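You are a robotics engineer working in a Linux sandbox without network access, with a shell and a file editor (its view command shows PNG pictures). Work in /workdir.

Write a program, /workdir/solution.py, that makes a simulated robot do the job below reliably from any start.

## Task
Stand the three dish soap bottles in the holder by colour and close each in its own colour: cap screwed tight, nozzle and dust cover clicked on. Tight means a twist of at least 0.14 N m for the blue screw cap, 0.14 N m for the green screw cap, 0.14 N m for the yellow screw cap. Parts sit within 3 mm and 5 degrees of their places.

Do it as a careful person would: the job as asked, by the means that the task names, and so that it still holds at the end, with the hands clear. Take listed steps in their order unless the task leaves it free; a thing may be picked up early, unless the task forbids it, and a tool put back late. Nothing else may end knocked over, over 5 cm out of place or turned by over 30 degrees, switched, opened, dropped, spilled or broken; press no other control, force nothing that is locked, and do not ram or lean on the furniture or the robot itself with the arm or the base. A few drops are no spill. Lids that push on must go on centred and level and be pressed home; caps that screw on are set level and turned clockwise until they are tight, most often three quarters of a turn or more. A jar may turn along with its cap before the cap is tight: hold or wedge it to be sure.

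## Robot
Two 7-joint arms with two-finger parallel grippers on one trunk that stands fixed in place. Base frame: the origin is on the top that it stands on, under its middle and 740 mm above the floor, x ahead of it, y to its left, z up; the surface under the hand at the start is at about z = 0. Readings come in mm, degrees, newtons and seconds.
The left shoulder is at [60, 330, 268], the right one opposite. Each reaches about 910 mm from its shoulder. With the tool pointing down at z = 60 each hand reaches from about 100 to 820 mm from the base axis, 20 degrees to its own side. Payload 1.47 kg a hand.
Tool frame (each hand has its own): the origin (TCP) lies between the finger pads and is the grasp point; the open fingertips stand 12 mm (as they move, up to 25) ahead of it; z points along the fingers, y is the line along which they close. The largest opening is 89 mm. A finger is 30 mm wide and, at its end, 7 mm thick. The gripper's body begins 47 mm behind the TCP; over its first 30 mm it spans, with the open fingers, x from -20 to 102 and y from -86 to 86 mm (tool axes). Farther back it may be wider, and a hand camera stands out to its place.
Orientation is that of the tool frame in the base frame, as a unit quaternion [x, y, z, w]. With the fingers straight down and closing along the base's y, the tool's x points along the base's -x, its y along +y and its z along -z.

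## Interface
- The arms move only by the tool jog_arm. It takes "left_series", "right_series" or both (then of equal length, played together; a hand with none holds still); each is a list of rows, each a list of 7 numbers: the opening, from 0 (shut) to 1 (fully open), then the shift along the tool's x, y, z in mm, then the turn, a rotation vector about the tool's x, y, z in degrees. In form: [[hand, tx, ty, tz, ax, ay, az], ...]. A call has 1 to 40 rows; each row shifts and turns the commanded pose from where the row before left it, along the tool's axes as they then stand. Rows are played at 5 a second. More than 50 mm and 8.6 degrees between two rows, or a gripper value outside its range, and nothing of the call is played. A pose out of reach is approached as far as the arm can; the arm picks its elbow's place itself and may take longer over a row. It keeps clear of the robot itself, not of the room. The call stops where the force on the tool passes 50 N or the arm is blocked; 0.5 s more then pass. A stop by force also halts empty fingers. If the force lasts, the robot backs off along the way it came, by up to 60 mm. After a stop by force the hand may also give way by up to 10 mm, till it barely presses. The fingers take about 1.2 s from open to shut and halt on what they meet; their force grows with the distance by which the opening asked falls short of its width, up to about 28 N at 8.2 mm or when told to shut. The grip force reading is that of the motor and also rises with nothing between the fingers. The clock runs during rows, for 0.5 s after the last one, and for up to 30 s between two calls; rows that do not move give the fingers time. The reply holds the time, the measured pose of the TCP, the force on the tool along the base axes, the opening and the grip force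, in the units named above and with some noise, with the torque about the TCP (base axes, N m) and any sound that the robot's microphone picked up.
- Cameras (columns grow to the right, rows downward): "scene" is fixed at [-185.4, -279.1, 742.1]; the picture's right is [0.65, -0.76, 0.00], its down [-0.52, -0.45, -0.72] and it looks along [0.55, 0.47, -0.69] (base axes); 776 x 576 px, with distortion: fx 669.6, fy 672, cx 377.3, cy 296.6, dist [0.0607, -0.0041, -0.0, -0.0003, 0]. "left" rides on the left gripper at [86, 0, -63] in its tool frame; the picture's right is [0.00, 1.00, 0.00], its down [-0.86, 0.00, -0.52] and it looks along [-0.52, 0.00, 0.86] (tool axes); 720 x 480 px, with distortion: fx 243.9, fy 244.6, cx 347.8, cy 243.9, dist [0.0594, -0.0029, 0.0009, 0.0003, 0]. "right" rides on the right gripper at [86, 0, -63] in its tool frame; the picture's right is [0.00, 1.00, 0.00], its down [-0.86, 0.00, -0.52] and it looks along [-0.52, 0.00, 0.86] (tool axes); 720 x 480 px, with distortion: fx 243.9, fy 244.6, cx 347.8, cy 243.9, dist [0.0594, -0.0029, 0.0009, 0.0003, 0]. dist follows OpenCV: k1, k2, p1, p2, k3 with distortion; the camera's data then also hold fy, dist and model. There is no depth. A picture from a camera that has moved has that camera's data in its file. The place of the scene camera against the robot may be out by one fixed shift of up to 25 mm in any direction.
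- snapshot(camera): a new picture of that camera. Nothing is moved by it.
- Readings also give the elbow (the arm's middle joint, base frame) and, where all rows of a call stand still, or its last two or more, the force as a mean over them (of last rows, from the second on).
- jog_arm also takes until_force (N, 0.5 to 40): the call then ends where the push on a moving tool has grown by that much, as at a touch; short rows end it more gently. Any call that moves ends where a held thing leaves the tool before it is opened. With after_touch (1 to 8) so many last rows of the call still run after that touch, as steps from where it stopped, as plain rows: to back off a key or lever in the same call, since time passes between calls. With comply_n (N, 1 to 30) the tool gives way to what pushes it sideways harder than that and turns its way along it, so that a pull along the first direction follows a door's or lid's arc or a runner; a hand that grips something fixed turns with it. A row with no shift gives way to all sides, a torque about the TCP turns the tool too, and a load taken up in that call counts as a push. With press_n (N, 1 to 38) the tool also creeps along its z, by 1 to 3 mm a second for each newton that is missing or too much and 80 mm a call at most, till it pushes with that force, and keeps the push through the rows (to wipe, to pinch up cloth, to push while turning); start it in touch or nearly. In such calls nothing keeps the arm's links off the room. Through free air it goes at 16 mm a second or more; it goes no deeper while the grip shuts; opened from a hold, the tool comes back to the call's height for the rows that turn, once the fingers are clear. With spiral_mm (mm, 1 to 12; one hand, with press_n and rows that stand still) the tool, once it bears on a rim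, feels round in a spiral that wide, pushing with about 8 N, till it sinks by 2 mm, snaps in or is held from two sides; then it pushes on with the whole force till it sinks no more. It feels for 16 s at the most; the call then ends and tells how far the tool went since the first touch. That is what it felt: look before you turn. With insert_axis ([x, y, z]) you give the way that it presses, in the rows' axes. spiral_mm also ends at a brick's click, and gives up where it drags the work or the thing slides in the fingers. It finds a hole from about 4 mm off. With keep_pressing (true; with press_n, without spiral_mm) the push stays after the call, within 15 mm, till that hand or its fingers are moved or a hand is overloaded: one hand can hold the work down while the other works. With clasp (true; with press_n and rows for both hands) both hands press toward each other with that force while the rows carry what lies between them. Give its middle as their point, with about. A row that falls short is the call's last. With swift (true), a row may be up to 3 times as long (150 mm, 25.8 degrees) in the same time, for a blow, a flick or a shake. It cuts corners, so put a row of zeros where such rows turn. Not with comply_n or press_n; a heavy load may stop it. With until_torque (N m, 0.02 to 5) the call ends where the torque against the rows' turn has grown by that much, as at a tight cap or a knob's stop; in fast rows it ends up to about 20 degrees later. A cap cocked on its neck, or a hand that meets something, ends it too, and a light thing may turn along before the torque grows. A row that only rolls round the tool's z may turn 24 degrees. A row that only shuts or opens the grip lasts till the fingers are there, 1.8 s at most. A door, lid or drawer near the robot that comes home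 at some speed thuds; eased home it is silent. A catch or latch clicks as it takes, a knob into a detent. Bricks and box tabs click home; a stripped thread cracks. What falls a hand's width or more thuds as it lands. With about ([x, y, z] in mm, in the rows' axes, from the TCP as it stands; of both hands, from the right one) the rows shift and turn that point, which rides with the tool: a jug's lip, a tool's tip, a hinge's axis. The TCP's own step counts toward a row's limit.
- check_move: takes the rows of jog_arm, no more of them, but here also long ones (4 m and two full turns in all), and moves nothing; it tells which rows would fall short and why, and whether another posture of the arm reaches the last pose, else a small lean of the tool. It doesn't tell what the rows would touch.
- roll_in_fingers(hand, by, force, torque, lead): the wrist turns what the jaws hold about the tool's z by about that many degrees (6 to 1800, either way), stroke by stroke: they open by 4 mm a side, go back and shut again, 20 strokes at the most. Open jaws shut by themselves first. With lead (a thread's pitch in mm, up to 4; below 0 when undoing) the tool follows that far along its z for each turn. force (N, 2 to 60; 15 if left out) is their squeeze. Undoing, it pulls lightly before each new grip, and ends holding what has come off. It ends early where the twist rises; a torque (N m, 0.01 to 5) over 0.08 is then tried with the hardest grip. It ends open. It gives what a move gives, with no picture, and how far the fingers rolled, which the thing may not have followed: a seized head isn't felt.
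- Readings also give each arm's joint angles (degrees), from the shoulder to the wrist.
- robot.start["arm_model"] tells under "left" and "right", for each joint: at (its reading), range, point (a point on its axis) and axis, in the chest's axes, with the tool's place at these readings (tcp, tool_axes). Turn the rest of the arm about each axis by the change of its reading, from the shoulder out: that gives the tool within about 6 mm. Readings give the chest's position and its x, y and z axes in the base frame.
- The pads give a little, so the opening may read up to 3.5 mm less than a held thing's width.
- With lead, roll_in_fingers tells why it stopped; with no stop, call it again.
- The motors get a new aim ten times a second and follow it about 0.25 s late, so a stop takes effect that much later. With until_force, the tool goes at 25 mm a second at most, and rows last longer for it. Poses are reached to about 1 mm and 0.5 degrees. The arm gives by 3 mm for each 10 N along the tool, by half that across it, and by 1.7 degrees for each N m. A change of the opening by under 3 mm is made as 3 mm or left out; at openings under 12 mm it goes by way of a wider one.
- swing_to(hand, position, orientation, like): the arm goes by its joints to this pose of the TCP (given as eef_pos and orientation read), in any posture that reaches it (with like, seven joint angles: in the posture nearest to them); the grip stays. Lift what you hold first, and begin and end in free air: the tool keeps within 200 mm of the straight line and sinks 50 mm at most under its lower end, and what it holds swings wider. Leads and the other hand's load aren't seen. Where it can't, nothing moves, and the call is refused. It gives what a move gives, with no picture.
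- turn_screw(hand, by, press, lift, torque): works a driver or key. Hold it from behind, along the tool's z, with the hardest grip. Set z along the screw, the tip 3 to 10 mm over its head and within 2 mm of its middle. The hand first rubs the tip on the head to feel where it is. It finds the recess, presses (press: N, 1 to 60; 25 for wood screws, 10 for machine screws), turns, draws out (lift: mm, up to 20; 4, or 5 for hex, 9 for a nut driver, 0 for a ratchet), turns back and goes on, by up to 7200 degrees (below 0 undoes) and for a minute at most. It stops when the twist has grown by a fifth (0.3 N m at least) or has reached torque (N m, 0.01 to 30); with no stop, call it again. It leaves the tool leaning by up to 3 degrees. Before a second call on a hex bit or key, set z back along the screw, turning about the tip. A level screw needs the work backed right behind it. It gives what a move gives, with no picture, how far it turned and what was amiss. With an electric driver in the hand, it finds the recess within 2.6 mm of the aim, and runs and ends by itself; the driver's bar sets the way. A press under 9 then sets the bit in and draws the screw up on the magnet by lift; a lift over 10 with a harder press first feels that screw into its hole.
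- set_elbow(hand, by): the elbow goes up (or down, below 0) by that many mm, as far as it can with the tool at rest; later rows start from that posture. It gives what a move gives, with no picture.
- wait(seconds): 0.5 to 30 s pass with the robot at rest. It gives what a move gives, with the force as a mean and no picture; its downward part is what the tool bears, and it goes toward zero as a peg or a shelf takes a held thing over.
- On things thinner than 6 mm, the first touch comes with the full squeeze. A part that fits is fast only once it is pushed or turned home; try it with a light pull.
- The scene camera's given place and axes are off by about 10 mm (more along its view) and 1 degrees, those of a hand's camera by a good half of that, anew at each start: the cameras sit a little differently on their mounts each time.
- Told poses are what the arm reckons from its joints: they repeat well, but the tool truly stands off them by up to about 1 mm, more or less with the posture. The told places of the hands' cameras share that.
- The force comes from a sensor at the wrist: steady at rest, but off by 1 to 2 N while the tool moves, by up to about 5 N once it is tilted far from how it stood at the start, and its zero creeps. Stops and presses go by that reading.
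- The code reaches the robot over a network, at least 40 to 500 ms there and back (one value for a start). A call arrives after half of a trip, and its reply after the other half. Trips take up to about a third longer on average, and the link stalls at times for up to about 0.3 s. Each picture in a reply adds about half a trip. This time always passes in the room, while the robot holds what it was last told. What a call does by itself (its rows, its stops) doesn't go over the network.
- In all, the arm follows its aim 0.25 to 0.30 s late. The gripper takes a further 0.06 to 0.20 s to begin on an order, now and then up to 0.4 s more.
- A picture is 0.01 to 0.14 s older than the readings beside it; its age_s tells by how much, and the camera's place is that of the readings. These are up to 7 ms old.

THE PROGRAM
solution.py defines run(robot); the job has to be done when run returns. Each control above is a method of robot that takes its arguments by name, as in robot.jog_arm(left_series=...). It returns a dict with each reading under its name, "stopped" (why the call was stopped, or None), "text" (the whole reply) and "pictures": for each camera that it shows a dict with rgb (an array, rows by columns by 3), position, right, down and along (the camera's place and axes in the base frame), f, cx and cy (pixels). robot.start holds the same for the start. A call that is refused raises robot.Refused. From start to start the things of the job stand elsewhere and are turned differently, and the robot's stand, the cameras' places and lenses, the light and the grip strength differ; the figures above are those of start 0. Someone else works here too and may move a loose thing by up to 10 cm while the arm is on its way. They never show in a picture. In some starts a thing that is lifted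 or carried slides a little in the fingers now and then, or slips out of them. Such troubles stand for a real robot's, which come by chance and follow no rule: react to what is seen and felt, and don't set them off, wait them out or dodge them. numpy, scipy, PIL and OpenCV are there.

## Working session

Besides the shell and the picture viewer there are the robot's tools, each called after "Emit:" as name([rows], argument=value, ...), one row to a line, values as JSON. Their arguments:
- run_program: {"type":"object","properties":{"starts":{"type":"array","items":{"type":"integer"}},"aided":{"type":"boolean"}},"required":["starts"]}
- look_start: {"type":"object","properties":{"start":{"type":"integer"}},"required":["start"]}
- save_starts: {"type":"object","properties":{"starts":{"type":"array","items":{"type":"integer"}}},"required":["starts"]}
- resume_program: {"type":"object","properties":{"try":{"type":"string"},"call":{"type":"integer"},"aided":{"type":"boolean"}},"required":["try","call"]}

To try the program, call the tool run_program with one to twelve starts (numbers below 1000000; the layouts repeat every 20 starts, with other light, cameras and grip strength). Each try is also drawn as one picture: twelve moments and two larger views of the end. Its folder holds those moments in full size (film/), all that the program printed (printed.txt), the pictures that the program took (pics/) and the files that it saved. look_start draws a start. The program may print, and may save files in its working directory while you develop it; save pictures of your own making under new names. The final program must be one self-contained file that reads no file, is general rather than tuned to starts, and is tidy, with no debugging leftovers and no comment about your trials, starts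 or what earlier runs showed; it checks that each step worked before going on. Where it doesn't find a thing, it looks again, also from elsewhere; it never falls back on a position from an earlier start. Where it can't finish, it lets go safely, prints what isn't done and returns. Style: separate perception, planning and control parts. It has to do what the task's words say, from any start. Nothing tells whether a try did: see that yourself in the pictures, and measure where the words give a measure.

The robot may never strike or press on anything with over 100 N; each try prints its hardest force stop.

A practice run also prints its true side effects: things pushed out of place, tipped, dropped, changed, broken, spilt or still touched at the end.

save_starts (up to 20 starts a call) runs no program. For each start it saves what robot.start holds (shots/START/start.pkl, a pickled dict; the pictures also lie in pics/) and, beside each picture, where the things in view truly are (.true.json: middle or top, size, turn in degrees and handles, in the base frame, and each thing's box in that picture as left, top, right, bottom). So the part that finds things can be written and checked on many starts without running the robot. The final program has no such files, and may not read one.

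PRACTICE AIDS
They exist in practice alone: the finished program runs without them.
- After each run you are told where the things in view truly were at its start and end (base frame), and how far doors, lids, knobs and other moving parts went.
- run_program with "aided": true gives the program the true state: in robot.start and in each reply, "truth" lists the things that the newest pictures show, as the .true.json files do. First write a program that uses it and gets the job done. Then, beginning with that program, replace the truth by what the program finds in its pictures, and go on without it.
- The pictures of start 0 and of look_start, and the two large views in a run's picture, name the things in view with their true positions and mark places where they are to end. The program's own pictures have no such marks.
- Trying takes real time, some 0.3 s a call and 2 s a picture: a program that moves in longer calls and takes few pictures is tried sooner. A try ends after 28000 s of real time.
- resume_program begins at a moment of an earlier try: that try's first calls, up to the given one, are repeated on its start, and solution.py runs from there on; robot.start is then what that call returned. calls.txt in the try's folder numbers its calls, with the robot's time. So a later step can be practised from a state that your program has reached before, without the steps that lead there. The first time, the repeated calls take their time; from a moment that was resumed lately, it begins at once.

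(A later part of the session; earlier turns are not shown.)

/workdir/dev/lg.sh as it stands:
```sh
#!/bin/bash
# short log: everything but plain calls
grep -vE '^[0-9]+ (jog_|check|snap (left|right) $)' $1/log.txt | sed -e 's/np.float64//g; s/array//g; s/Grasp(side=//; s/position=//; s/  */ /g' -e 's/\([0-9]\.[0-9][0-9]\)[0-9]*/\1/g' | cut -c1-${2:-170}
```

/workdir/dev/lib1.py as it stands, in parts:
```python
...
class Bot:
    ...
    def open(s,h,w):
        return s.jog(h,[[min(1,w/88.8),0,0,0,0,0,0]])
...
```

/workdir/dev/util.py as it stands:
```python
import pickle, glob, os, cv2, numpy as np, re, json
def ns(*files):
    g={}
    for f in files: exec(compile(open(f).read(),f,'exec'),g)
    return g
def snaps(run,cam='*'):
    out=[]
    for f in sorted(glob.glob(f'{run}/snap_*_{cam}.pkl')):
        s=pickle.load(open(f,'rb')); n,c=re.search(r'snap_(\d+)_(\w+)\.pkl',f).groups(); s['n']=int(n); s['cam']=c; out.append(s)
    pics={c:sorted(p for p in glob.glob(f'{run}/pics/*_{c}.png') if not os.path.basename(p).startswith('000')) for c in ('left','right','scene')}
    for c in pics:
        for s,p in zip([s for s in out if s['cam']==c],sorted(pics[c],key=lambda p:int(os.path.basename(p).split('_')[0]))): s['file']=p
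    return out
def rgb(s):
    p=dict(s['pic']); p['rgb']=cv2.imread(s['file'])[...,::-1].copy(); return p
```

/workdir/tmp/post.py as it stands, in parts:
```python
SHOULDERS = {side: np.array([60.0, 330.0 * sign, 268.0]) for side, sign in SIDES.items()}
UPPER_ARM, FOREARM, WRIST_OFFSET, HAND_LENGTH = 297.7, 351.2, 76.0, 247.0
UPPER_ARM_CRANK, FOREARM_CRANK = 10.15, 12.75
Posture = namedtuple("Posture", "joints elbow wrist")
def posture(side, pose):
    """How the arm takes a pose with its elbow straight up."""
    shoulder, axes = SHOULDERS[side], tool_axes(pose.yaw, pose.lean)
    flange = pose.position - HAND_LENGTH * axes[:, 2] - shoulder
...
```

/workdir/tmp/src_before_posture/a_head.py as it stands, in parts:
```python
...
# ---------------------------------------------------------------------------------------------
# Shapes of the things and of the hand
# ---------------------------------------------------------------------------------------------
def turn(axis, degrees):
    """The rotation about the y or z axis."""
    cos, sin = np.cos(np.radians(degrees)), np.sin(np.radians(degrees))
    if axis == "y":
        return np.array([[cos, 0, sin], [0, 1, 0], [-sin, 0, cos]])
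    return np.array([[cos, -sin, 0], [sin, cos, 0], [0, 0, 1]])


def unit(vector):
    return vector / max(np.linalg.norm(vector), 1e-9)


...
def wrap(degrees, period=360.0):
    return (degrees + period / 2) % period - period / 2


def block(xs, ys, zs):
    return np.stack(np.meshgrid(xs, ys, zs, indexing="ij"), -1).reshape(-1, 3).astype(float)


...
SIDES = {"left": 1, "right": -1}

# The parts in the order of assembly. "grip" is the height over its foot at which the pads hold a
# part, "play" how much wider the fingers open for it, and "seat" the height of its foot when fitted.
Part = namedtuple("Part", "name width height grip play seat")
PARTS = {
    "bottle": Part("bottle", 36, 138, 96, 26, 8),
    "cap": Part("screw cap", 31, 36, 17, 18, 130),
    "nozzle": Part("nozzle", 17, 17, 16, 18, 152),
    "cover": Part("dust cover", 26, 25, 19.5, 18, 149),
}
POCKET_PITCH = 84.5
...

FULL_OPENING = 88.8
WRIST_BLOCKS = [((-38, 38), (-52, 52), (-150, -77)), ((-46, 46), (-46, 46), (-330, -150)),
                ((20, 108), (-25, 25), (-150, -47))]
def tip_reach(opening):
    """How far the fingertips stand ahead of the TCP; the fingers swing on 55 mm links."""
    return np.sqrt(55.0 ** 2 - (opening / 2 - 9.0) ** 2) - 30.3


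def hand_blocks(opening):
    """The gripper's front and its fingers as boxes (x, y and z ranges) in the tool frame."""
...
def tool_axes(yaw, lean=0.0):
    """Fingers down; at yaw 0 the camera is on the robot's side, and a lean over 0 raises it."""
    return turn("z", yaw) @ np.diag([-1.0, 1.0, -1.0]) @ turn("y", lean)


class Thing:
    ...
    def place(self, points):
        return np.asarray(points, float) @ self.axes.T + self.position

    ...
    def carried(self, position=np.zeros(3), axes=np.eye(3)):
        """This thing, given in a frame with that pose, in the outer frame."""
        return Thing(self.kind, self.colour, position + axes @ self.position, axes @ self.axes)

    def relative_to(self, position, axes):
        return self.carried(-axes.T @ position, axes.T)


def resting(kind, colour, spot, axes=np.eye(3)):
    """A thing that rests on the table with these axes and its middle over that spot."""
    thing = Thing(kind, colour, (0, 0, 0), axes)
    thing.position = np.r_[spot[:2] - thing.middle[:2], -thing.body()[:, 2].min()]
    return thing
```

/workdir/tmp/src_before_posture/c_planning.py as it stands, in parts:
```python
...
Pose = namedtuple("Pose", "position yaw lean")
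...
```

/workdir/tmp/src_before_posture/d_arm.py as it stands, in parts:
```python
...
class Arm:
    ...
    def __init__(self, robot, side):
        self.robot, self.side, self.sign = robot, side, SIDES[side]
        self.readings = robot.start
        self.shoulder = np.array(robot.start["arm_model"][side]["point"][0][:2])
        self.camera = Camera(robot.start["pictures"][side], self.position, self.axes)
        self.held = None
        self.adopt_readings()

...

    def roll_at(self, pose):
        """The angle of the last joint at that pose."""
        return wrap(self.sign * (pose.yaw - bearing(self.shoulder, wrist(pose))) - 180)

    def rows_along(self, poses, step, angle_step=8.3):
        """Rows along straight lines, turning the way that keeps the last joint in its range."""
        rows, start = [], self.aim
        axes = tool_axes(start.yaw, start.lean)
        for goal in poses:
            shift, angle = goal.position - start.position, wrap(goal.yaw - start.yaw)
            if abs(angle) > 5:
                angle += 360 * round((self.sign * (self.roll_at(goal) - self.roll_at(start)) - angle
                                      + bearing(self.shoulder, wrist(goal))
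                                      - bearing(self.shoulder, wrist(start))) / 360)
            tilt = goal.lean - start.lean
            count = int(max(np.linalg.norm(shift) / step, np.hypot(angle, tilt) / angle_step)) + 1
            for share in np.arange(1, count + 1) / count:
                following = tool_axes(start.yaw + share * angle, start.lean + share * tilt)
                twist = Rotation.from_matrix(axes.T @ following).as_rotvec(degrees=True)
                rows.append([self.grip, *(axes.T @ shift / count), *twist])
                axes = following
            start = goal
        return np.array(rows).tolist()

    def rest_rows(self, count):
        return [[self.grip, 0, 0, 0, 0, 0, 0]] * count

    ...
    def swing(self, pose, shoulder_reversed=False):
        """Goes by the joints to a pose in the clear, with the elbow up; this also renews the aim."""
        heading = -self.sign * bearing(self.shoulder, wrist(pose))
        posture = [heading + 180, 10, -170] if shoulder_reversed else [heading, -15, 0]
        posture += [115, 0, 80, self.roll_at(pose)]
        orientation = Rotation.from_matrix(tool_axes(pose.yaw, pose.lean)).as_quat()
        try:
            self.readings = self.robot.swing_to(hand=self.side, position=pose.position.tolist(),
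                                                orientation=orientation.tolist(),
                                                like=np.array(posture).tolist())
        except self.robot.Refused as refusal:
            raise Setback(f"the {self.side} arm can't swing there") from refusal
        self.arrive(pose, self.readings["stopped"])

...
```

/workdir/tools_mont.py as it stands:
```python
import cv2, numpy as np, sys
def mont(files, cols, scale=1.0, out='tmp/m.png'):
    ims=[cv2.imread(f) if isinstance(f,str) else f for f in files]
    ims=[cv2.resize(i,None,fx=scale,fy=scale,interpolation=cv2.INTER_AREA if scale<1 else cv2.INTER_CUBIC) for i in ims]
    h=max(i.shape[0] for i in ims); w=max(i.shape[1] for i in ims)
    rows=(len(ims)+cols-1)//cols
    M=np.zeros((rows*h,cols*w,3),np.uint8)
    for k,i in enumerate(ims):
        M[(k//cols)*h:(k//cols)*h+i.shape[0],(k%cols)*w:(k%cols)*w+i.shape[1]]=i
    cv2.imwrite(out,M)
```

```bash
cd /workdir && dev/lg.sh runs/018_start9 200 | head -150
```

```text
2 swin r 4.4 {'position': [340.0, -600.0, 380.0]} [339.9, -600.4, 379.7] yaw179.9 F [0.3, 0.0, 0.2] Tz 0.0 w 88.8 0.1 q [-42, -16, -2, 109, 0, 88, -44] 
4 swin l 8.9 {'position': [380.0, 230.0, 340.0]} [380.0, 229.4, 340.1] yaw-179.9 F [0.1, 0.1, 0.0] Tz 0.0 w 88.8 0.0 q [17, -28, 1, 125, 0, 83, 17] 
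6 swin l 10.9 {'position': [230.0, 110.0, 340.0]} [229.7, 109.9, 339.5] yaw-180.0 F [0.0, 0.0, -0.1] Tz -0.01 w 88.8 0.0 q [53, -39, 0, 132, 0, 87, 53] 
8 swin l 15.6 {'position': [300.0, 90.0, 340.0]} [300.5, 90.3, 339.5] yaw-0.2 F [-0.1, 0.0, 0.0] Tz 0.0 w 88.8 0.0 q [46, -27, -1, 124, 0, 83, -135] 
calib left 0.97 [390.5 49.2 0. ] -0.05 [-3.32, -4.36, 13.44, -0.01, 0.22, -0.78]
21 swin l 38.6 {'position': [340.0, 600.0, 380.0]} [339.9, 600.4, 379.8] yaw-179.8 F [0.2, -0.1, -0.3] Tz 0.0 w 88.8 0.2 q [-41, -16, -2, 109, -1, 88, -43] 
22 swin r 40.8 {'position': [380.0, -230.0, 340.0]} [379.9, -229.3, 340.2] yaw-179.9 F [0.2, -0.1, -0.4] Tz 0.0 w 88.8 0.0 q [17, -28, 0, 125, 0, 83, 17] 
24 swin r 42.6 {'position': [230.0, -110.0, 340.0]} [229.5, -109.4, 340.0] yaw-179.9 F [0.0, 0.0, 0.0] Tz 0.0 w 88.8 0.0 q [50, -39, 2, 132, 1, 87, 51] 
26 swin r 47.3 {'position': [300.0, -90.0, 340.0]} [300.3, -89.8, 339.6] yaw-0.0 F [0.2, -0.1, 0.3] Tz 0.01 w 88.8 0.1 q [45, -27, 0, 124, 0, 83, -135] 
calib right 0.97 [389. 50. 0.] -0.00 [-7.07, 0.17, 1.84, -0.11, 0.6, 0.26]
recognise 12.0 ('cover', 'blue', ([221.6, 51.4, 0. ]), 0)
recognise 11.6 ('cover', 'green', ([287.8, 90.8, 0. ]), 0)
recognise 10.6 ('cap', 'green', ([ 346.9, -126.3, 0. ]), 0)
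recognise 10.0 ('cap', 'yellow', ([285.6, 273.3, 0. ]), 0)
recognise 9.9 ('nozzle', 'yellow', ([274.8, -4.7, 0. ]), 0)
recognise 9.7 ('cover', 'yellow', ([215.4, 125. , 0. ]), 0)
recognise 9.4 ('nozzle', 'green', ([293.1, 134. , 0. ]), 0)
recognise 8.5 ('bottle', 'blue', ([ 395. , -202.1, 0. ]), 47)
recognise 7.9 ('nozzle', 'blue', ([ 261.6, -140.1, 0. ]), 0)
recognise 7.0 ('bottle', 'green', ([440.2, 264.9, 0. ]), -1)
recognise 6.8 ('bottle', 'yellow', ([367.2, 334.8, 0. ]), 98)
recognise 6.3 ('cap', 'blue', ([168.5, 293.3, 0. ]), 0)
way cover blue [0.1 0.1]
way cover green [0.2 0.3]
way cap green [0.1 1.4]
way cap yellow [2.2 2.2]
way nozzle yellow [0. 0.]
way cover yellow [1. 1.]
way nozzle green [0.6 0.6]
way nozzle blue [1.1 1.1]
way cap blue [38.3 38.3]
===== bottle blue
grasp 'right', pose=Pose(([ 395. , -202.1, 108. ]), yaw=(227.49), lean=0), opening=62, clearance=(67.62), cost=(16.48))
39 swin r 96.0 {'position': [394.98, -202.05, 340.0]} [395.1, -202.3, 339.8] yaw-132.6 F [0.5, -0.4, -0.3] Tz 0.0 w 88.8 0.2 q [21, -23, 0, 121, 0, 82, -27] 
confirm bottle blue sight 1.00 share 1.00 [ 395. -202.1 0. ] [ 395.3 -201.2 0. ] yaw 47.5 47.5
confirm bottle blue sight 1.00 share 1.00 [ 395. -202.1 0. ] [ 395.6 -200.5 0. ] yaw 47.5 48.0
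held [ 0.4 0. 107.3] 36.08 36.0
in hand (([ 3.7, 3.8, -0.9, -0.1]), ((1.0), (1.0)))
SETBACK bottle blue it slipped out of the fingers
===== bottle blue
50 swin r 110.2 {'position': [380.0, -230.0, 340.0]} [379.9, -230.1, 340.0] yaw179.9 F [0.9, -0.2, 0.0] Tz 0.0 w 0.0 18.5 q [16, -28, 1, 125, 0, 83, 17] 
51 snap right [('blue dish soap bottle', [392.0, -204.0, 69.0], 0)]
52 swin r 112.0 {'position': [230.0, -110.0, 340.0]} [229.2, -109.9, 340.2] yaw-179.9 F [0.0, 0.3, -0.2] Tz 0.0 w 0.0 18.6 q [50, -39, 2, 132, 1, 87, 51] 
54 swin r 116.7 {'position': [300.0, -90.0, 340.0]} [300.3, -90.1, 340.1] yaw0.1 F [0.1, 0.0, 0.0] Tz 0.01 w 0.0 18.9 q [45, -27, 0, 124, 0, 83, -135] 
recognise 2.7 ('bottle', 'blue', ([ 390.5, -203.8, 0. ]), 47)
grasp 'right', pose=Pose(([ 390.5, -203.8, 108. ]), yaw=(226.74), lean=0), opening=62, clearance=(66.95), cost=(16.63))
56 swin r 120.2 {'position': [390.47, -203.84, 340.0]} [390.1, -204.0, 340.2] yaw-133.5 F [0.0, -0.2, -0.4] Tz 0.0 w 0.0 18.2 q [19, -24, 1, 122, 0, 82, -26] 
confirm bottle blue sight 1.00 share 1.00 [ 390.5 -203.8 0. ] [ 391.7 -203.2 0. ] yaw 46.7 47.6
confirm bottle blue sight 1.00 share 1.00 [ 390.5 -203.8 0. ] [ 391.2 -203. 0. ] yaw 46.7 45.1
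held [ 0.5 0. 107.7] 36.08 36.0
in hand (([ 3.1, -0.5, 0.6, 0.2]), ((1.0), (1.0)))
66 snap right [('blue dish soap bottle', [389.0, 135.0, 131.0], 1)]
in hand (([ 3.2, -3.4, 1.3, 0. ]), ((1.0), (1.0)))
tap bottle [0. 0.] depth 32.7 off [0.3 0.3]
top bottle blue -0.6
===== bottle green
grasp 'left', pose=Pose(([440.2, 264.9, 108. ]), yaw=(178.78), lean=0), opening=62, clearance=(40.01), cost=(42.94))
75 swin r 151.6 {'position': [340.0, -600.0, 380.0]} [341.9, -599.3, 380.7] yaw-179.9 F [0.3, 0.0, -0.1] Tz 0.0 w 0.0 17.9 q [-42, -16, -2, 108, 0, 88, -44] 
76 swin l 154.2 {'position': [440.23, 264.93, 340.0]} [440.0, 265.6, 340.1] yaw178.9 F [0.1, 0.3, -0.5] Tz -0.01 w 88.8 0.2 q [9, -18, 0, 117, 0, 81, 8] 
79 snap left [('blue dish soap bottle', [390.0, 136.0, 77.0], 0)]
confirm bottle green sight 1.00 share 1.00 [440.2 264.9 0. ] [441.8 265.7 0. ] yaw -1.2 -0.3
confirm bottle green sight 1.00 share 1.00 [440.2 264.9 0. ] [441.8 265.3 0. ] yaw -1.2 0.7
held [ 0. 0. 107.5] 36.22 36.0
in hand (([ 2.5, 6.5, -2.8, -1.2]), ((1.0), (0.98)))
86 snap left [('green dish soap bottle', [390.0, 49.0, 128.0], 0)]
in hand (([ 0.8, 5.4, -0.5, -0.6]), ((1.0), (1.0)))
tap bottle [0. 0.] depth 29.1 off [ 0.1 -0.1]
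top bottle green 0.5
===== bottle yellow
grasp 'left', pose=Pose(([367.2, 334.8, 108. ]), yaw=(97.70), lean=0), opening=62, clearance=(73.43), cost=(1.10))
95 swin l 185.4 {'position': [367.18, 334.76, 340.0]} [367.1, 335.1, 340.1] yaw97.7 F [0.0, 0.3, -0.2] Tz 0.01 w 0.0 16.0 q [0, -33, -1, 129, 0, 84, -83] 
98 snap left [('green dish soap bottle', [391.0, 49.0, 77.0], 0)]
confirm bottle yellow sight 1.00 share 1.00 [367.2 334.8 0. ] [367.5 334.5 0. ] yaw 97.7 100.6
confirm bottle yellow sight 1.00 share 1.00 [367.2 334.8 0. ] [367.8 334.3 0. ] yaw 97.7 98.9
held [ 0.1 0. 107.6] 36.31 36.0
in hand (([-0.3, 3.9, -1.2, -0.2]), ((1.0), (1.0)))
105 snap left [('yellow dish soap bottle', [390.0, -34.0, 131.0], 0)]
in hand (([-0.1, 5.2, -1.4, -0.2]), ((1.0), (0.99)))
tap bottle [0. 0.] depth 31.8 off [ 0.4 -1.3]
top bottle yellow 0.5
===== cap blue
grasp 'right', pose=Pose(([171.7, 290.6, 32. ]), yaw=140, lean=-20), opening=49, clearance=(31.45), cost=(40.62))
114 swin l 216.6 {'position': [340.0, 600.0, 380.0]} [341.1, 599.0, 379.8] yaw179.9 F [-0.1, 0.4, -0.1] Tz 0.0 w 0.0 19.1 q [-42, -16, -2, 109, 0, 88, -43] 
115 swin r 221.2 {'position': [291.67, 290.61, 340.0]} [292.4, 290.6, 339.8] yaw140.1 F [0.8, 0.3, -0.1] Tz 0.04 w 0.0 18.6 q [54, 41, 17, 46, 8, 89, 107] 
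118 snap right [('yellow dish soap bottle', [391.0, -35.0, 77.0], 0)]
confirm cap blue sight 1.00 share 1.00 [168.5 293.3 0. ] [169.7 292.7 0. ] yaw -0.0 -0.0
confirm cap blue sight 1.00 share 0.98 [169.7 292.7 0. ] [169.9 292.1 0. ] yaw -0.0 -0.0
held [ 7.1 0. 31.2] 30.91 30.8
in hand (([ 2.4, -0.7, -0.1, -0.3]), ((0.90), (0.84)))
grasp 'left', pose=Pose(([261.1, 190.4, 29.3]), yaw=130, lean=0), opening=49, clearance=(21.68), cost=(1.84))
129 swin r 246.1 {'position': [340.0, -600.0, 380.0]} [339.4, -599.8, 380.3] yaw179.9 F [0.0, -0.1, -0.1] Tz 0.0 w 48.8 0.0 q [-42, -17, -2, 109, -1, 88, -43] 
130 swin l 249.3 {'position': [261.07, 190.38, 340.0]} [261.3, 190.2, 339.9] yaw130.1 F [0.1, 0.2, -0.3] Tz 0.0 w 0.0 19.2 q [36, -46, -1, 136, 0, 90, -15] 
133 snap left [('blue screw cap', [260.0, 190.0, 18.0], 0)]
confirm cap blue sight 1.00 share 0.99 [261.1 190.4 0. ] [260.5 189.3 0. ] yaw -20.0 -20.0
confirm cap blue sight 1.00 share 0.88 [260.5 189.3 0. ] [260.4 189.2 0. ] yaw -20.0 -20.0
held [-0.2 0. 29.3] 30.97 30.8
in hand (([-0.6, -0.6, 1.1, -0.2]), ((1.0), (0.70)))
140 snap left [('blue screw cap', [391.0, 134.0, 186.0], 0)]
in hand (([-0.7, -0.4, 0.8, -0.2]), ((1.0), (0.84)))
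tap cap [0. 0.] depth 10.9 off [-0.2 0.5]
143 roll l 314.6 {'by': 720, 'force': 25, 'torque': 0.2, 'lead': 3} [391.0, 134.2, 159.7] yaw139.1 F [0.1, 0.0, -0.2] Tz -0.01 w 46.0 0.1 q [26, -11, 5, 141, 2, 50, -12] ['fingers rolled: 545.0', 'str
top cap blue 0.6
===== cap green
grasp 'right', pose=Pose(([ 346.9, -126.3, 29.3]), yaw=90, lean=0), opening=49, clearance=(20.44), cost=(1.37))
149 swin l 326.4 {'position': [340.0, 600.0, 380.0]} [340.5, 599.4, 379.6] yaw-179.9 F [0.1, -0.1, -0.2] Tz -0.01 w 0.0 16.4 q [-42, -16, -1, 109, 0, 88, -43] 
150 swin r 330.5 {'position': [346.88, -126.26, 340.0]} [346.9, -126.0, 339.7] yaw90.0 F [0.1, -0.4, -0.1] Tz 0.0 w 48.8 0.1 q [33, -25, 2, 122, 1, 82, 125] 
153 snap right [('blue dish soap bottle', [390.0, 134.0, 77.0], 0), ('blue screw cap', [390.0, 134.0, 148.0], 0)]
confirm cap green sight 1.00 share 1.00 [ 346.9 -126.3 0. ] [ 346.1 -125.3 0. ] yaw -0.0 -0.0
confirm cap green sight 1.00 share 0.98 [ 346.1 -125.3 0. ] [ 346.1 -125.5 0. ] yaw -0.0 -0.0
held [ 0.5 0. 29.4] 30.99 30.8
in hand (([ 1.4, -0.9, 0.4, -0. ]), ((1.0), (0.82)))
160 snap right [('green screw cap', [388.0, 49.0, 186.0], 0)]
in hand (([ 1.6, -1.2, -0.4, -0.1]), ((1.0), (0.67)))
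tap cap [0. 0.] depth 11.5 off [0.4 0.1]
163 roll r 390.0 {'by': 720, 'force': 25, 'torque': 0.2, 'lead': 3} [389.2, 50.1, 159.0] yaw141.5 F [-0.1, -0.4, -0.3] Tz -0.01 w 46.4 0.0 q [43, 10, 6, 116, -1, 53, 88] ['fingers rolled: 517.0', 'str
top cap green 0.0
===== cap yellow
grasp 'left', pose=Pose(([285.6, 273.3, 29.3]), yaw=170, lean=0), opening=49, clearance=(66.62), cost=(2.17))
169 swin r 402.2 {'position': [340.0, -600.0, 380.0]} [340.0, -600.3, 380.0] yaw179.7 F [0.1, -0.2, 0.0] Tz -0.01 w 0.0 19.2 q [-42, -16, -2, 109, 0, 88, -43] 
170 swin l 404.9 {'position': [288.06, 273.33, 340.0]} [288.8, 274.0, 340.5] yaw170.0 F [0.2, -0.1, 0.0] Tz -0.01 w 0.0 16.3 q [14, -48, 0, 137, 0, 91, 4] 
173 snap left [('green dish soap bottle', [389.0, 50.0, 77.0], 0), ('green screw cap', [389.0, 50.0, 148.0], 0)]
confirm cap yellow sight 1.00 share 1.00 [285.6 273.3 0. ] [286.3 273.5 0. ] yaw -0.0 -0.0
confirm cap yellow sight 1.00 share 0.90 [286.3 273.5 0. ] [286.3 273.2 0. ] yaw -0.0 -0.0
held [-0.3 0. 29.2] 31.02 31.2
in hand (([-0.1, -1. , 0.5, -0.2]), ((1.0), (0.60)))
180 snap left [('yellow screw cap', [390.0, -35.0, 186.0], 0)]
in hand (([-0.4, -0.5, -0.5, -0.3]), ((1.0), (0.71)))
tap cap [0. 0.] depth 11.0 off [ 0.2 -0.1]
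183 roll l 472.1 {'by': 720, 'force': 25, 'torque': 0.2, 'lead': 3} [391.4, -34.5, 159.0] yaw138.5 F [0.0, -0.1, 0.2] Tz 0.0 w 46.4 0.2 q [31, 9, 17, 118, -3, 53, 8] ['fingers rolled: 539.0', 'strokes
top cap yellow 0.6
===== nozzle blue
grasp 'right', pose=Pose(([ 261.6, -140.1, 28.7]), yaw=220, lean=0), opening=35, clearance=(30.74), cost=(1.06))
189 swin l 483.0 {'position': [340.0, 600.0, 380.0]} [339.6, 600.3, 380.3] yaw-179.9 F [-0.1, 0.0, 0.0] Tz 0.0 w 0.0 12.2 q [-42, -16, -2, 109, -1, 88, -43] 
190 swin r 485.6 {'position': [261.58, -140.06, 340.0]} [261.4, -139.7, 340.1] yaw-140.0 F [0.2, -0.2, -0.4] Tz -0.01 w 0.0 19.0 q [42, -39, 1, 132, 1, 87, 3] 
193 snap right [('yellow screw cap', [390.0, -35.0, 148.0], 0)]
confirm nozzle blue sight 1.00 share 0.98 [ 261.6 -140.1 0. ] [ 260.4 -139.1 0. ] yaw -0.0 -0.0
confirm nozzle blue sight 1.00 share 0.79 [ 260.4 -139.1 0. ] [ 260.7 -139.2 0. ] yaw -0.0 -0.0
held [ 0.1 0. 28.8] 16.94 17.2
in hand (([1.7, 0.4, 1.9, 0. ]), ((1.0), (0.73)))
200 snap right [('blue nozzle', [388.0, 136.0, 197.0], 0)]
in hand (([ 12.8, -5.5, -24.8, 0.1]), ((1.0), (0.58)))
cap at [-0. 0.3] ((1.0), (0.95))
sag -0.3
tap nozzle [0. 0.] depth 4.0 off [0.3 0.2]
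pushed 154.4
top nozzle blue -0.6
===== nozzle green
grasp 'left', pose=Pose(([293.1, 134. , 28.7]), yaw=90, lean=0), opening=35, clearance=(17.79), cost=(0.78))
213 swin r 522.8 {'position': [340.0, -600.0, 380.0]} [339.0, -600.0, 379.4] yaw179.9 F [0.1, -0.4, 0.4] Tz -0.02 w 0.0 18.6 q [-42, -17, -2, 109, 0, 87, -44] 
214 swin l 525.2 {'position': [293.06, 134.03, 340.0]} [293.2, 134.0, 339.4] yaw90.0 F [0.0, 0.1, -0.2] Tz -0.02 w 0.0 12.0 q [40, -34, 0, 129, 0, 85, -50] 
```

```bash
cd /workdir && cat > tmp/t.py <<'EOF'
exec(open('/workdir/dev/off.py').read())
def bearing(vector): return np.degrees(np.arctan2(vector[1], vector[0]))
exec(open('/workdir/tmp/post.py').read())
for z in (30,108,200,340):
    print(z,[(r,int(posture('left',Pose(np.array([60+r,330.,z]),180,0)).joints[3]),int(posture('left',Pose(np.array([60+r,330.,z]),180,0)).joints[5]),int(posture('left',Pose(np.array([60+r,330.,z]),180,0)).joints[1])) for r in (115,150,180,215,250,300,380,450,520,560,610,650)])
t=time.time()
for i in range(100): posture('left',Pose(np.array([300,130.,30]),180,20))
print((time.time()-t)*10,'ms')
EOF
python3 tmp/t.py; grep -h "^[0-9]* check" runs/0{19,20,21,22}_*/log.txt | grep -v "every row" | sed -e 's/.*(row [0-9]*: //' | cut -c1-60 | sort | uniq -c | sort -rn | head -20
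```

```text
30 [(115, 202, 90, -113), (150, 193, 44, -58), (180, 186, 30, -37), (215, 179, 24, -24), (250, 173, 22, -15), (300, 163, 22, -5), (380, 147, 25, 6), (450, 133, 30, 16), (520, 116, 36, 26), (560, 106, 40, 32), (610, 92, 46, 40), (650, 78, 52, 48)]
108 [(115, 188, 93, -102), (150, 184, 73, -78), (180, 180, 61, -61), (215, 175, 51, -46), (250, 169, 45, -35), (300, 160, 41, -22), (380, 145, 40, -5), (450, 130, 42, 6), (520, 114, 47, 17), (560, 104, 50, 24), (610, 90, 56, 33), (650, 76, 61, 42)]
200 [(115, 171, 97, -88), (150, 169, 86, -76), (180, 166, 79, -66), (215, 163, 72, -55), (250, 158, 66, -45), (300, 151, 61, -32), (380, 137, 57, -15), (450, 123, 58, -1), (520, 108, 60, 10), (560, 97, 63, 18), (610, 82, 68, 28), (650, 67, 74, 38)]
340 [(115, 144, 107, -72), (150, 142, 102, -65), (180, 141, 97, -59), (215, 138, 93, -51), (250, 135, 89, -44), (300, 129, 85, -34), (380, 117, 81, -19), (450, 104, 80, -5), (520, 88, 83, 8), (560, 76, 86, 17), (610, 56, 92, 30), (650, 22, 106, 50)]
0.33170223236083984 ms
      5 the arm would meet the robot's body; short by 35.0 mm and 0.
      4 the arm would meet the robot's body; short by 23.0 mm and 0.
      3 the arm would meet the robot's body; short by 37.0 mm and 0.
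      3 the arm would meet the robot's body; short by 29.0 mm and 0.
      3 the arm would meet the robot's body; short by 22.0 mm and 0.
      3 the arm would meet the robot's body; short by 20.0 mm and 0.
      3 the arm would meet the other arm; short by 38.0 mm and 0.0 d
      2 the arm would meet the robot's body; short by 36.0 mm and 0.
      2 the arm would meet the robot's body; short by 34.0 mm and 0.
      2 the arm would meet the robot's body; short by 33.0 mm and 0.
      2 the arm would meet the robot's body; short by 27.0 mm and 0.
      2 the arm would meet the robot's body; short by 24.0 mm and 0.
      2 the arm would meet the robot's body; short by 17.0 mm and 0.
      2 the arm would meet the other arm; short by 7.0 mm and 0.0 de
      2 the arm would meet the other arm; short by 30.0 mm and 0.0 d
      2 the arm would meet the other arm; short by 18.0 mm and 0.0 d
      1 the arm would meet the robot's body; short by 9.0 mm and 0.0
      1 the arm would meet the robot's body; short by 45.0 mm and 0.
      1 the arm would meet the robot's body; short by 4.0 mm and 10.
      1 the arm would meet the robot's body; short by 38.0 mm and 0.
```

```bash
cd /workdir && cat > src/c_planning.py <<'EOF'


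# ---------------------------------------------------------------------------------------------
# Planning
# ---------------------------------------------------------------------------------------------

Pose = namedtuple("Pose", "position yaw lean")
Posture = namedtuple("Posture", "joints elbow wrist")
Grasp = namedtuple("Grasp", "side pose opening clearance cost")

CLEAR_HEIGHT = 340
CLUTTER_HEIGHTS = np.arange(10, 270, 25)
# The leans that keep the camera and the wrist off the table.
LEANS = np.arange(-30.0, 61.0)
HAND_POINTS = np.concatenate([block(*[np.linspace(*ends, 3) for ends in ranges])
                              for ranges in hand_blocks(50) + WRIST_BLOCKS])


def at_height(pose, height):
    return pose._replace(position=np.r_[pose.position[:2], height])


def between(start, goal, angle, share):
    """The pose at that share of the way, if the yaw changes by that angle."""
    return Pose(start.position + share * (goal.position - start.position),
                start.yaw + share * angle, start.lean + share * (goal.lean - start.lean))


def posture(side, pose):
    """How an arm takes a pose with its elbow straight up."""
    shoulder, axes = SHOULDERS[side], tool_axes(pose.yaw, pose.lean)
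    flange = pose.position - HAND_LENGTH * axes[:, 2] - shoulder
    forearm = unit(flange * [1, 1, 0])
    for _ in range(6):
        offset = unit(forearm - forearm @ axes[:, 2] * axes[:, 2])
        wrist = flange - WRIST_OFFSET * offset
        plane, span = turn("z", bearing(wrist)), np.linalg.norm(wrist)
        pitch = arccos(wrist[2] / span)
        back, ahead = (arccos((near ** 2 + span ** 2 - far ** 2) / (2 * near * span))
                       for near, far in permutations((UPPER_ARM, FOREARM)))
        frame = plane @ turn("y", pitch + ahead + FOREARM_CRANK)
        forearm = frame[:, 2]
    tool = axes[:, 2] @ frame
    joints = np.array([bearing(wrist), pitch - back - UPPER_ARM_CRANK, 0,
                       back + ahead + UPPER_ARM_CRANK + FOREARM_CRANK, bearing(tool),
                       arccos(tool[2]), -bearing(offset @ axes)])
    joints[::2] *= -SIDES[side]
    elbow = UPPER_ARM * (plane @ turn("y", pitch - back))[:, 2]
    return Posture(joints, shoulder + elbow, shoulder + wrist)


def yaw_change(side, start, goal):
    """The turn from pose to pose, the way round that keeps the last joint in its range."""
    angle = wrap(goal.yaw - start.yaw)
    if abs(angle) < 5:
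        return angle
    rolls = [posture(side, between(start, goal, angle, share)).joints[6]
             for share in np.linspace(0, 1, 9)]
    return angle - 360 * np.sign(angle) if np.abs(np.diff(rolls)).max() > 180 else angle


def joint_strain(side, pose):
    """A cost for a pose that brings joints near their limits."""
    elbow, twist, bend, roll = posture(side, pose).joints[3:]
    return (((elbow - 130) / 35) ** 2 + 10 * max(0, elbow - 177) + 8 * max(0, 55 - elbow)
            + 2 * max(0, abs(twist) - 90) + 5 * max(0, 18 - bend)
            + (roll / 155) ** 2 + 5 * max(0, abs(roll) - 155))


def way_strain(side, poses):
    """The highest joint strain on the way through these poses."""
    return max(joint_strain(side, between(start, goal, angle, share))
               for start, goal in zip(poses, poses[1:]) for angle in [yaw_change(side, start, goal)]
               for share in np.linspace(0, 1, 7))


def hand_gaps(points, pose, opening):
    """How far each point is from the hand; below zero inside it."""
    local = ((points - pose.position) @ tool_axes(pose.yaw, pose.lean))[:, None]
    boxes = np.sort(np.array(hand_blocks(opening) + WRIST_BLOCKS, float), axis=2)
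    outside = np.maximum(boxes[..., 0] - local, local - boxes[..., 1])
    return (np.linalg.norm(np.maximum(outside, 0), axis=2) + np.minimum(outside.max(2), 0)).min(1)


def forearm_gap(points, side, pose):
    """How close forearm and wrist come to these points or to the table."""
    _, elbow, wrist = posture(side, pose)
    balls = np.c_[np.linspace(elbow, wrist, 8), [FOREARM_RADIUS] * 7 + [WRIST_RADIUS]]
    return min(np.linalg.norm(points - ball[:3], axis=1).min(initial=ball[2]) - ball[3]
               for ball in balls)


def column_gap(pose):
    """How close the hand comes to a column under a shoulder, on its way in from the front."""
    hand = pose.position + HAND_POINTS @ tool_axes(pose.yaw, pose.lean).T
    return min(np.hypot(np.maximum(hand[:, 0] - x, 0), hand[:, 1] - y).min() - COLUMN_RADIUS
               for x, y, _ in SHOULDERS.values())


def nearby(points, position, radius):
    return points[np.linalg.norm(points[:, :2] - position[:2], axis=1) < radius]


def tip_drop(lean, width):
    """How far the fingertips' lowest corner is under the TCP."""
    return tip_reach(width) * np.cos(np.radians(lean)) + 15 * abs(np.sin(np.radians(lean)))


def pinching(point, yaw, lean, width):
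    """The pose that brings the pads to a point, raised if the fingertips would meet the table."""
    position = point - (tip_reach(width) - 12) * tool_axes(yaw, lean)[:, 2]
    return Pose(np.r_[position[:2], max(position[2], tip_drop(lean, width) + 3)], yaw, lean)


def in_hand(thing, pose):
    return thing.relative_to(pose.position, tool_axes(pose.yaw, pose.lean))


def grip_width(held):
    return np.ptp(held.body()[:, 1])


def grip_length(held):
    """How much of the held thing's straight side lies between the pads."""
    x, _, z = held.place(block([0], [0], np.arange(0.25, PARTS[held.kind].side, 0.5))).T
    return 0.5 * np.sum((abs(x) < 14) & (z < tip_reach(grip_width(held)) - 1))


def lean_to_put_down(held):
    """The lean that stands the held thing up, or else lays it on its side, and a cost for it."""
    ups = np.array([tool_axes(0, lean)[2] for lean in LEANS])
    tilts, settles = arccos(ups @ held.axes[:, 2]), PARTS[held.kind].settles
    goal = 0 if tilts.min() < settles else 90
    falls = tip_drop(LEANS, grip_width(held)) + (held.body() @ ups.T).min(0)
    costs = (goal + 20 * abs(tilts - goal) / settles + 4 * np.maximum(0, falls + 1)
             + np.maximum(0, LEANS - 40))
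    return LEANS[np.argmin(costs)], costs.min()


def ways_to_take(thing):
    """Ways to take a thing, as (pose, opening, cost)."""
    if not thing.is_upright:
        return ways_to_turn_over(thing)
    part, ways = PARTS[thing.kind], []
    yaws = range(0, 360, 10) if thing.is_round else thing.yaw + np.arange(0, 360, 90)
    for yaw, lean in product(yaws, (0, 20, -20, 35)):
        width = grip_width(in_hand(thing, Pose(thing.position, yaw, lean)))
        ways.append((pinching(np.r_[thing.position[:2], part.grip], yaw, lean, width),
                     min(width + part.play, 80), 1.5 * abs(lean) + width - part.width))
    return ways


def ways_to_turn_over(thing):
    """Ways to take a fallen thing so that leaning the hand over brings it nearer to upright."""
    part, ways = PARTS[thing.kind], []
    point = thing.place((0, 0, max(part.side / 2, part.side - 25)))
    yaws = range(0, 360, 15) if thing.is_round else bearing(thing.axes[:, 2]) + np.array([0, 180])
    for yaw, lean in product(yaws, (-30, -15, 0, 30, 45, 60)):
        width = grip_width(in_hand(thing, Pose(point, yaw, lean)))
        options = []
        for shift in range(-16, 17, 2):
            pose = pinching(point + turn("z", yaw)[:, 0] * shift, yaw, lean, width)
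            held = in_hand(thing, pose)
            cost = lean_to_put_down(held)[1] + 40 / max(grip_length(held) / 5, 0.1) ** 2
            options.append((pose, min(width + part.play, 80),
                            cost + max(0, lean - 40) + abs(shift) / 20))
        ways.append(min(options, key=lambda way: way[2]))
    best = min(cost for *_, cost in ways)
    return [way for way in ways if way[2] < best + 45]


def putting(held, spot, yaw, lean):
    """The pose that rests the held thing on a spot, or the fingertips if they reach farther."""
    axes = tool_axes(yaw, lean)
    x, y, z = resting(held.kind, held.colour, spot, axes @ held.axes).position - axes @ held.position
    return Pose(np.array([x, y, max(z, tip_drop(lean, grip_width(held)))]), yaw, lean)


def rank_grasps(ways, others, clutter, sides=SIDES):
    """The grasps of these hands, with those first that leave most room and suit the arm."""
    centre = ways[0][0].position
    solid = nearby(np.concatenate([other.body() for other in others]), centre, 380)
    unknown = np.array([(x, y, z) for x, y in nearby(clutter, centre, 150) for z in CLUTTER_HEIGHTS])
    unknown = unknown.reshape(-1, 3)
    grasps = []
    for pose, opening, cost in ways:
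        hand_gap = hand_gaps(solid, pose, opening).min(initial=100)
        overlap = np.clip(12 - hand_gaps(unknown, pose, opening), 0, 15) @ np.exp(-unknown[:, 2] / 150)
        cost += 1.5 * np.sqrt(overlap) + max(0, 50 - column_gap(pose)) ** 2 / 12
        for side in sides:
            gap = min(hand_gap, forearm_gap(solid, side, pose))
            strain = joint_strain(side, pose) + joint_strain(side, staging(pose))
            grasps.append(Grasp(side, pose, opening, gap,
                                cost + strain + max(0, 18 - gap) ** 2 / 8 + 300 * (gap < 2)))
    return sorted(grasps, key=lambda grasp: grasp.cost)


def unlike(grasps):
    """Leaves out each grasp that is much like an earlier one."""
    kept = []
    for grasp in grasps:
        if all((grasp.side, grasp.pose.lean) != (other.side, other.pose.lean)
               or abs(wrap(grasp.pose.yaw - other.pose.yaw)) > 25 for other in kept):
            kept.append(grasp)
    return kept


def staging(pose):
    """The pose high over this one, drawn away from the robot's shoulders and mast."""
    position = np.r_[pose.position[:2], CLEAR_HEIGHT]
    for (x, y, _), room in [(at, 235) for at in SHOULDERS.values()] + [(np.zeros(3), 170)]:
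        if abs(position[1] - y) < room:
            position[0] = max(position[0], x + np.sqrt(room ** 2 - (position[1] - y) ** 2))
    return pose._replace(position=position)


def way_up(pose, height):
    """Poses that lead from the table up to a height, clear of the robot's own body."""
    low = max(pose.position[2], 90)
    return [at_height(pose, low), at_height(staging(pose), max(height, low))]


def passing_height(start, goal, held, others, clutter):
    """The height of the TCP at which hand and held thing pass over all that is near the way."""
    line = cKDTree(np.linspace(start.position, goal.position, 30)[:, :2])
    room = 130 + 250 * np.sin(np.radians(max(abs(start.lean), abs(goal.lean))))
    points = np.concatenate([other.body() for other in others])
    top = points[line.query(points[:, :2])[0] < room, 2].max(initial=0)
    if (line.query(clutter)[0] < 40).any():
        top = max(top, 160)
    below = max(-held.carried(axes=tool_axes(0, lean)).body()[:, 2].min()
                for lean in np.linspace(start.lean, goal.lean, 5))
    return max(top + max(below, 30) + 25, goal.position[2])


def way_over(start, goal, held, others, clutter):
    """Poses that take a held thing over whatever stands on the way to a goal."""
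    poses = way_up(start, passing_height(start, goal, held, others, clutter))
    x, y, z = poses[-1].position
    if x > goal.position[0]:
        poses.append(start._replace(position=np.array([goal.position[0], y, z])))
    return poses + [at_height(goal, z), goal]


def free_spots(near, others, clutter, side):
    """A few places within easy reach, close to the given one, with room all round for the hand."""
    spots = block(np.arange(160, 460, 10), np.arange(-300, 301, 10), [0])
    room = cKDTree(clutter).query(spots[:, :2])[0] - 30
    for other in others:
        body = other.body()
        gaps = cKDTree(body[:, :2]).query(spots[:, :2])[0]
        room = np.minimum(room, gaps - 45 * (body[:, 2].max() > 60))
    reach = {name: np.linalg.norm((spots - at)[:, :2], axis=1) for name, at in SHOULDERS.items()}
    cost = (np.linalg.norm(spots[:, :2] - near[:2], axis=1) + 20 * np.maximum(0, 50 - room)
            + 10 * np.maximum(0, reach[side] - 560)
            + 10 * np.maximum(0, 240 - np.minimum(*reach.values())))
    for _ in range(3):
        spot = spots[np.argmin(cost)]
        cost[np.linalg.norm(spots - spot, axis=1) < 80] = np.inf
        yield spot


def ways_to_put_down(side, start, held, others, clutter):
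    """Ways from a pose to one that rests the held thing on a free spot, the best first."""
    lean, opening = lean_to_put_down(held)[0], grip_width(held) + PARTS[held.kind].play
    ranked = []
    for number, spot in enumerate(free_spots(start.position, others, clutter, side)):
        options = [(putting(held, spot, yaw, lean), opening, abs(wrap(yaw - start.yaw)) / 30)
                   for yaw in range(0, 360, 15)]
        for grasp in unlike(rank_grasps(options, others, clutter, [side]))[:5]:
            above = at_height(grasp.pose, grasp.pose.position[2] + 20)
            way = way_over(start, above, held, others, clutter) + [grasp.pose]
            ranked.append((grasp.cost + way_strain(side, way) + 10 * number, way))
    return [way for _, way in sorted(ranked, key=lambda entry: entry[0])]


def search_pattern(spacing, layers):
    """Offsets on a triangular grid, from the middle outwards."""
    steps = range(-layers, layers + 1)
    grid = spacing * np.array([(i + j / 2, j * np.sqrt(0.75)) for i in steps for j in steps])
    distances = np.linalg.norm(grid, axis=1).round(3)
    order = np.lexsort((np.arctan2(grid[:, 1], grid[:, 0]), distances))
    return grid[order][distances[order] <= spacing * layers + 0.01]
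EOF
python3 - <<'EOF'
import re
p='/workdir/src/a_head.py'; s=open(p).read()
s=s.replace('''def bearing(vector):''','''def arccos(cosine):
    return np.degrees(np.arccos(np.clip(cosine, -1, 1)))


def bearing(vector):''')
s=s.replace('''# The parts in the order of assembly. "grip" is the height over its foot at which the pads hold a
# part, "play" how much wider the fingers open for it, and "seat" the height of its foot when fitted.
Part = namedtuple("Part", "name width height grip play seat")
PARTS = {
    "bottle": Part("bottle", 36, 138, 96, 26, 8),
    "cap": Part("screw cap", 31, 36, 17, 18, 130),
    "nozzle": Part("nozzle", 17, 17, 16, 18, 152),
    "cover": Part("dust cover", 26, 25, 19.5, 18, 149),
}''','''# The parts in the order of assembly. Over a part's foot, "side" is the height of its straight side
# and "grip" that at which the pads hold it. "play" is how much wider the fingers open for it, "seat"
# the height of its foot when fitted, and "settles" the tilt from which it drops onto its foot.
Part = namedtuple("Part", "name width height side grip play seat settles")
PARTS = {
    "bottle": Part("bottle", 36, 138, 105, 96, 26, 8, 6),
    "cap": Part("screw cap", 31, 36, 18, 17, 18, 130, 35),
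    "nozzle": Part("nozzle", 17, 17, 17, 16, 18, 152, 24),
    "cover": Part("dust cover", 26, 25, 25, 19.5, 18, 149, 22),
}''')
s=s.replace('''FULL_OPENING = 88.8
''','''SHOULDERS = {side: np.array([60.0, 330.0 * sign, 268.0]) for side, sign in SIDES.items()}
UPPER_ARM, FOREARM, WRIST_OFFSET, HAND_LENGTH = 297.7, 351.2, 76.0, 247.0
# The angles by which the axes of the links' own joints miss the elbow.
UPPER_ARM_CRANK, FOREARM_CRANK = 10.15, 12.75
COLUMN_RADIUS, FOREARM_RADIUS, WRIST_RADIUS = 70, 55, 85
FULL_OPENING = 88.8
''')
s=s.replace("# Shapes of the things and of the hand","# Shapes of the things and of the robot")
open(p,'w').write(s)

p='/workdir/src/d_arm.py'; s=open(p).read()
s=s.replace('''        self.shoulder = np.array(robot.start["arm_model"][side]["point"][0][:2])
''','')
a=s.index("    def roll_at"); b=s.index("    def rest_rows")
s=s[:a]+'''    def rows_along(self, poses, step, angle_step=8.3):
        """Rows along straight lines through these poses."""
        rows, last = [], self.aim
        for start, goal in zip([self.aim, *poses], poses):
            angle = yaw_change(self.side, start, goal)
            count = 1 + int(max(np.linalg.norm(goal.position - start.position) / step,
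                                np.hypot(angle, goal.lean - start.lean) / angle_step))
            for share in np.arange(1, count + 1) / count:
                pose, axes = between(start, goal, angle, share), tool_axes(last.yaw, last.lean)
                twist = Rotation.from_matrix(axes.T @ tool_axes(pose.yaw, pose.lean))
                rows.append([self.grip, *((pose.position - last.position) @ axes),
                             *twist.as_rotvec(degrees=True)])
                last = pose
        return np.array(rows).tolist()

'''+s[b:]
s=s.replace('''        heading = -self.sign * bearing(self.shoulder, wrist(pose))
        posture = [heading + 180, 10, -170] if shoulder_reversed else [heading, -15, 0]
        posture += [115, 0, 80, self.roll_at(pose)]
''','''        joints = posture(self.side, pose).joints
        if shoulder_reversed:
            joints[:3] = joints[0] + 180, -joints[1], -170
''')
s=s.replace('''                                                orientation=orientation.tolist(),
                                                like=np.array(posture).tolist())''','''                                                orientation=orientation.tolist(), like=joints.tolist())''')
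open(p,'w').write(s)
EOF
sed -n 1,200p src/d_arm.py | grep -n "shoulder\|wrist("
cat > tmp/t.py <<'EOF'
exec(open('/workdir/dev/off.py').read())
for kind,ax in [('nozzle',turn('y',90)),('cover',turn('y',90)),('cap',turn('y',90)),('cap',turn('y',121)),('bottle',turn('y',90)),('bottle',turn('y',90)@turn('z',90)),('nozzle',turn('y',180)),('cover',turn('y',180))]:
    th=resting(kind,'blue',np.array([250.,50]),ax); t=time.time(); W=ways_to_take(th); print('---',kind,ax[:,2],len(W),'%.1fs'%(time.time()-t))
    for pose,op,c in W:
        if th.is_round and pose.yaw!=0: continue
        h=in_hand(th,pose); l,cc=lean_to_put_down(h); up=tool_axes(0,l)[2]
        print('  yaw %d lean %d'%(pose.yaw,pose.lean),pose.position,'open %.0f cost %.0f grip %.1f put %d tilt %.0f fall %.1f'%(op,c,grip_length(h),l,arccos(up@h.axes[:,2]),tip_drop(l,grip_width(h))+(h.body()@up).min()))
EOF
python3 tmp/t.py
```

```text
101:    def swing(self, pose, shoulder_reversed=False):
104:        if shoulder_reversed:
--- nozzle [1. 0. 0.] 4 0.4s
  yaw 0 lean 45 [260.98  50.    31.07] open 35 cost 39 grip 8.0 put -23 tilt 22 fall -1.1
  yaw 0 lean 60 [265.    50.    28.34] open 35 cost 42 grip 9.5 put -17 tilt 13 fall -1.3
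  yaw 180 lean -30 [256.35  50.    31.89] open 35 cost 40 grip 9.0 put 27 tilt 33 fall -1.0
  yaw 180 lean -15 [255.29  50.    30.74] open 35 cost 39 grip 12.0 put 38 tilt 37 fall -0.8
--- cover [1. 0. 0.] 4 0.4s
  yaw 0 lean 45 [260.88  50.    30.97] open 44 cost 22 grip 17.0 put -30 tilt 15 fall -1.8
  yaw 0 lean 60 [266.87  50.    28.27] open 44 cost 26 grip 14.0 put -29 tilt 1 fall -1.1
  yaw 180 lean -30 [258.28  50.    31.76] open 44 cost 21 grip 19.0 put 40 tilt 20 fall -1.9
  yaw 180 lean -15 [253.25  50.    30.6 ] open 44 cost 33 grip 25.0 put 40 tilt 35 fall -2.0
--- cap [1. 0. 0.] 6 0.4s
  yaw 0 lean 30 [249.16  50.    31.56] open 49 cost 20 grip 18.0 put -30 tilt 30 fall -2.1
  yaw 0 lean 45 [253.71  50.    30.8 ] open 49 cost 20 grip 14.0 put -28 tilt 17 fall -1.3
  yaw 0 lean 60 [257.66  50.    28.15] open 49 cost 32 grip 12.0 put -22 tilt 8 fall -1.2
  yaw 180 lean -30 [253.16  50.    31.56] open 49 cost 16 grip 15.5 put 40 tilt 20 fall -2.4
  yaw 180 lean -15 [248.19  50.    30.37] open 49 cost 23 grip 18.0 put 40 tilt 35 fall -2.4
  yaw 180 lean 0 [245.    50.    27.81] open 49 cost 32 grip 18.0 put 40 tilt 50 fall -1.4
--- cap [ 0.86  0.   -0.52] 2 0.4s
  yaw 0 lean 60 [256.95  50.    28.15] open 49 cost 41 grip 18.0 put -30 tilt 31 fall -1.8
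  yaw 180 lean -30 [250.44  50.    31.56] open 49 cost 32 grip 18.0 put 40 tilt 51 fall -1.7
--- bottle [1. 0. 0.] 2 0.4s
  yaw 0 lean 60 [271.36  50.    34.06] open 62 cost 21 grip 37.5 put -30 tilt 0 fall -62.1
  yaw 180 lean -30 [266.98  50.    38.44] open 62 cost 21 grip 32.0 put 60 tilt 0 fall -61.0
--- bottle [1. 0. 0.] 2 0.4s
  yaw 0 lean 60 [269.04  50.    26.63] open 80 cost 21 grip 31.5 put -30 tilt 0 fall -62.1
  yaw 180 lean -30 [265.64  50.    28.93] open 80 cost 21 grip 31.5 put 60 tilt 0 fall -61.0
--- nozzle [ 0.  0. -1.] 144 4.6s
  yaw 0 lean -30 [243.65  50.    31.89] open 35 cost 130 grip 9.0 put 27 tilt 123 fall -1.0
  yaw 0 lean -15 [242.71  50.    30.74] open 35 cost 132 grip 9.0 put 40 tilt 125 fall -2.0
  yaw 0 lean 0 [244.   50.   27.7] open 35 cost 138 grip 13.0 put 40 tilt 140 fall -2.0
  yaw 0 lean 30 [256.35  50.    31.89] open 35 cost 130 grip 9.0 put -27 tilt 123 fall -1.0
  yaw 0 lean 45 [258.98  50.    31.07] open 35 cost 126 grip 10.5 put -19 tilt 116 fall -1.1
  yaw 0 lean 60 [263.    50.    28.34] open 35 cost 130 grip 12.5 put -14 tilt 106 fall -0.9
--- cover [ 0.  0. -1.] 144 4.7s
  yaw 0 lean -30 [241.72  50.    31.76] open 44 cost 112 grip 15.5 put 40 tilt 110 fall -2.4
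  yaw 0 lean -15 [246.75  50.    30.6 ] open 44 cost 125 grip 18.0 put 40 tilt 125 fall -2.4
  yaw 0 lean 0 [250.    50.    27.55] open 44 cost 138 grip 21.0 put 40 tilt 140 fall -1.0
  yaw 0 lean 30 [254.28  50.    31.76] open 44 cost 120 grip 18.0 put -30 tilt 120 fall -2.1
  yaw 0 lean 45 [260.88  50.    30.97] open 44 cost 112 grip 16.5 put -30 tilt 105 fall -2.3
  yaw 0 lean 60 [266.87  50.    28.27] open 44 cost 115 grip 14.5 put -30 tilt 90 fall -1.1
```

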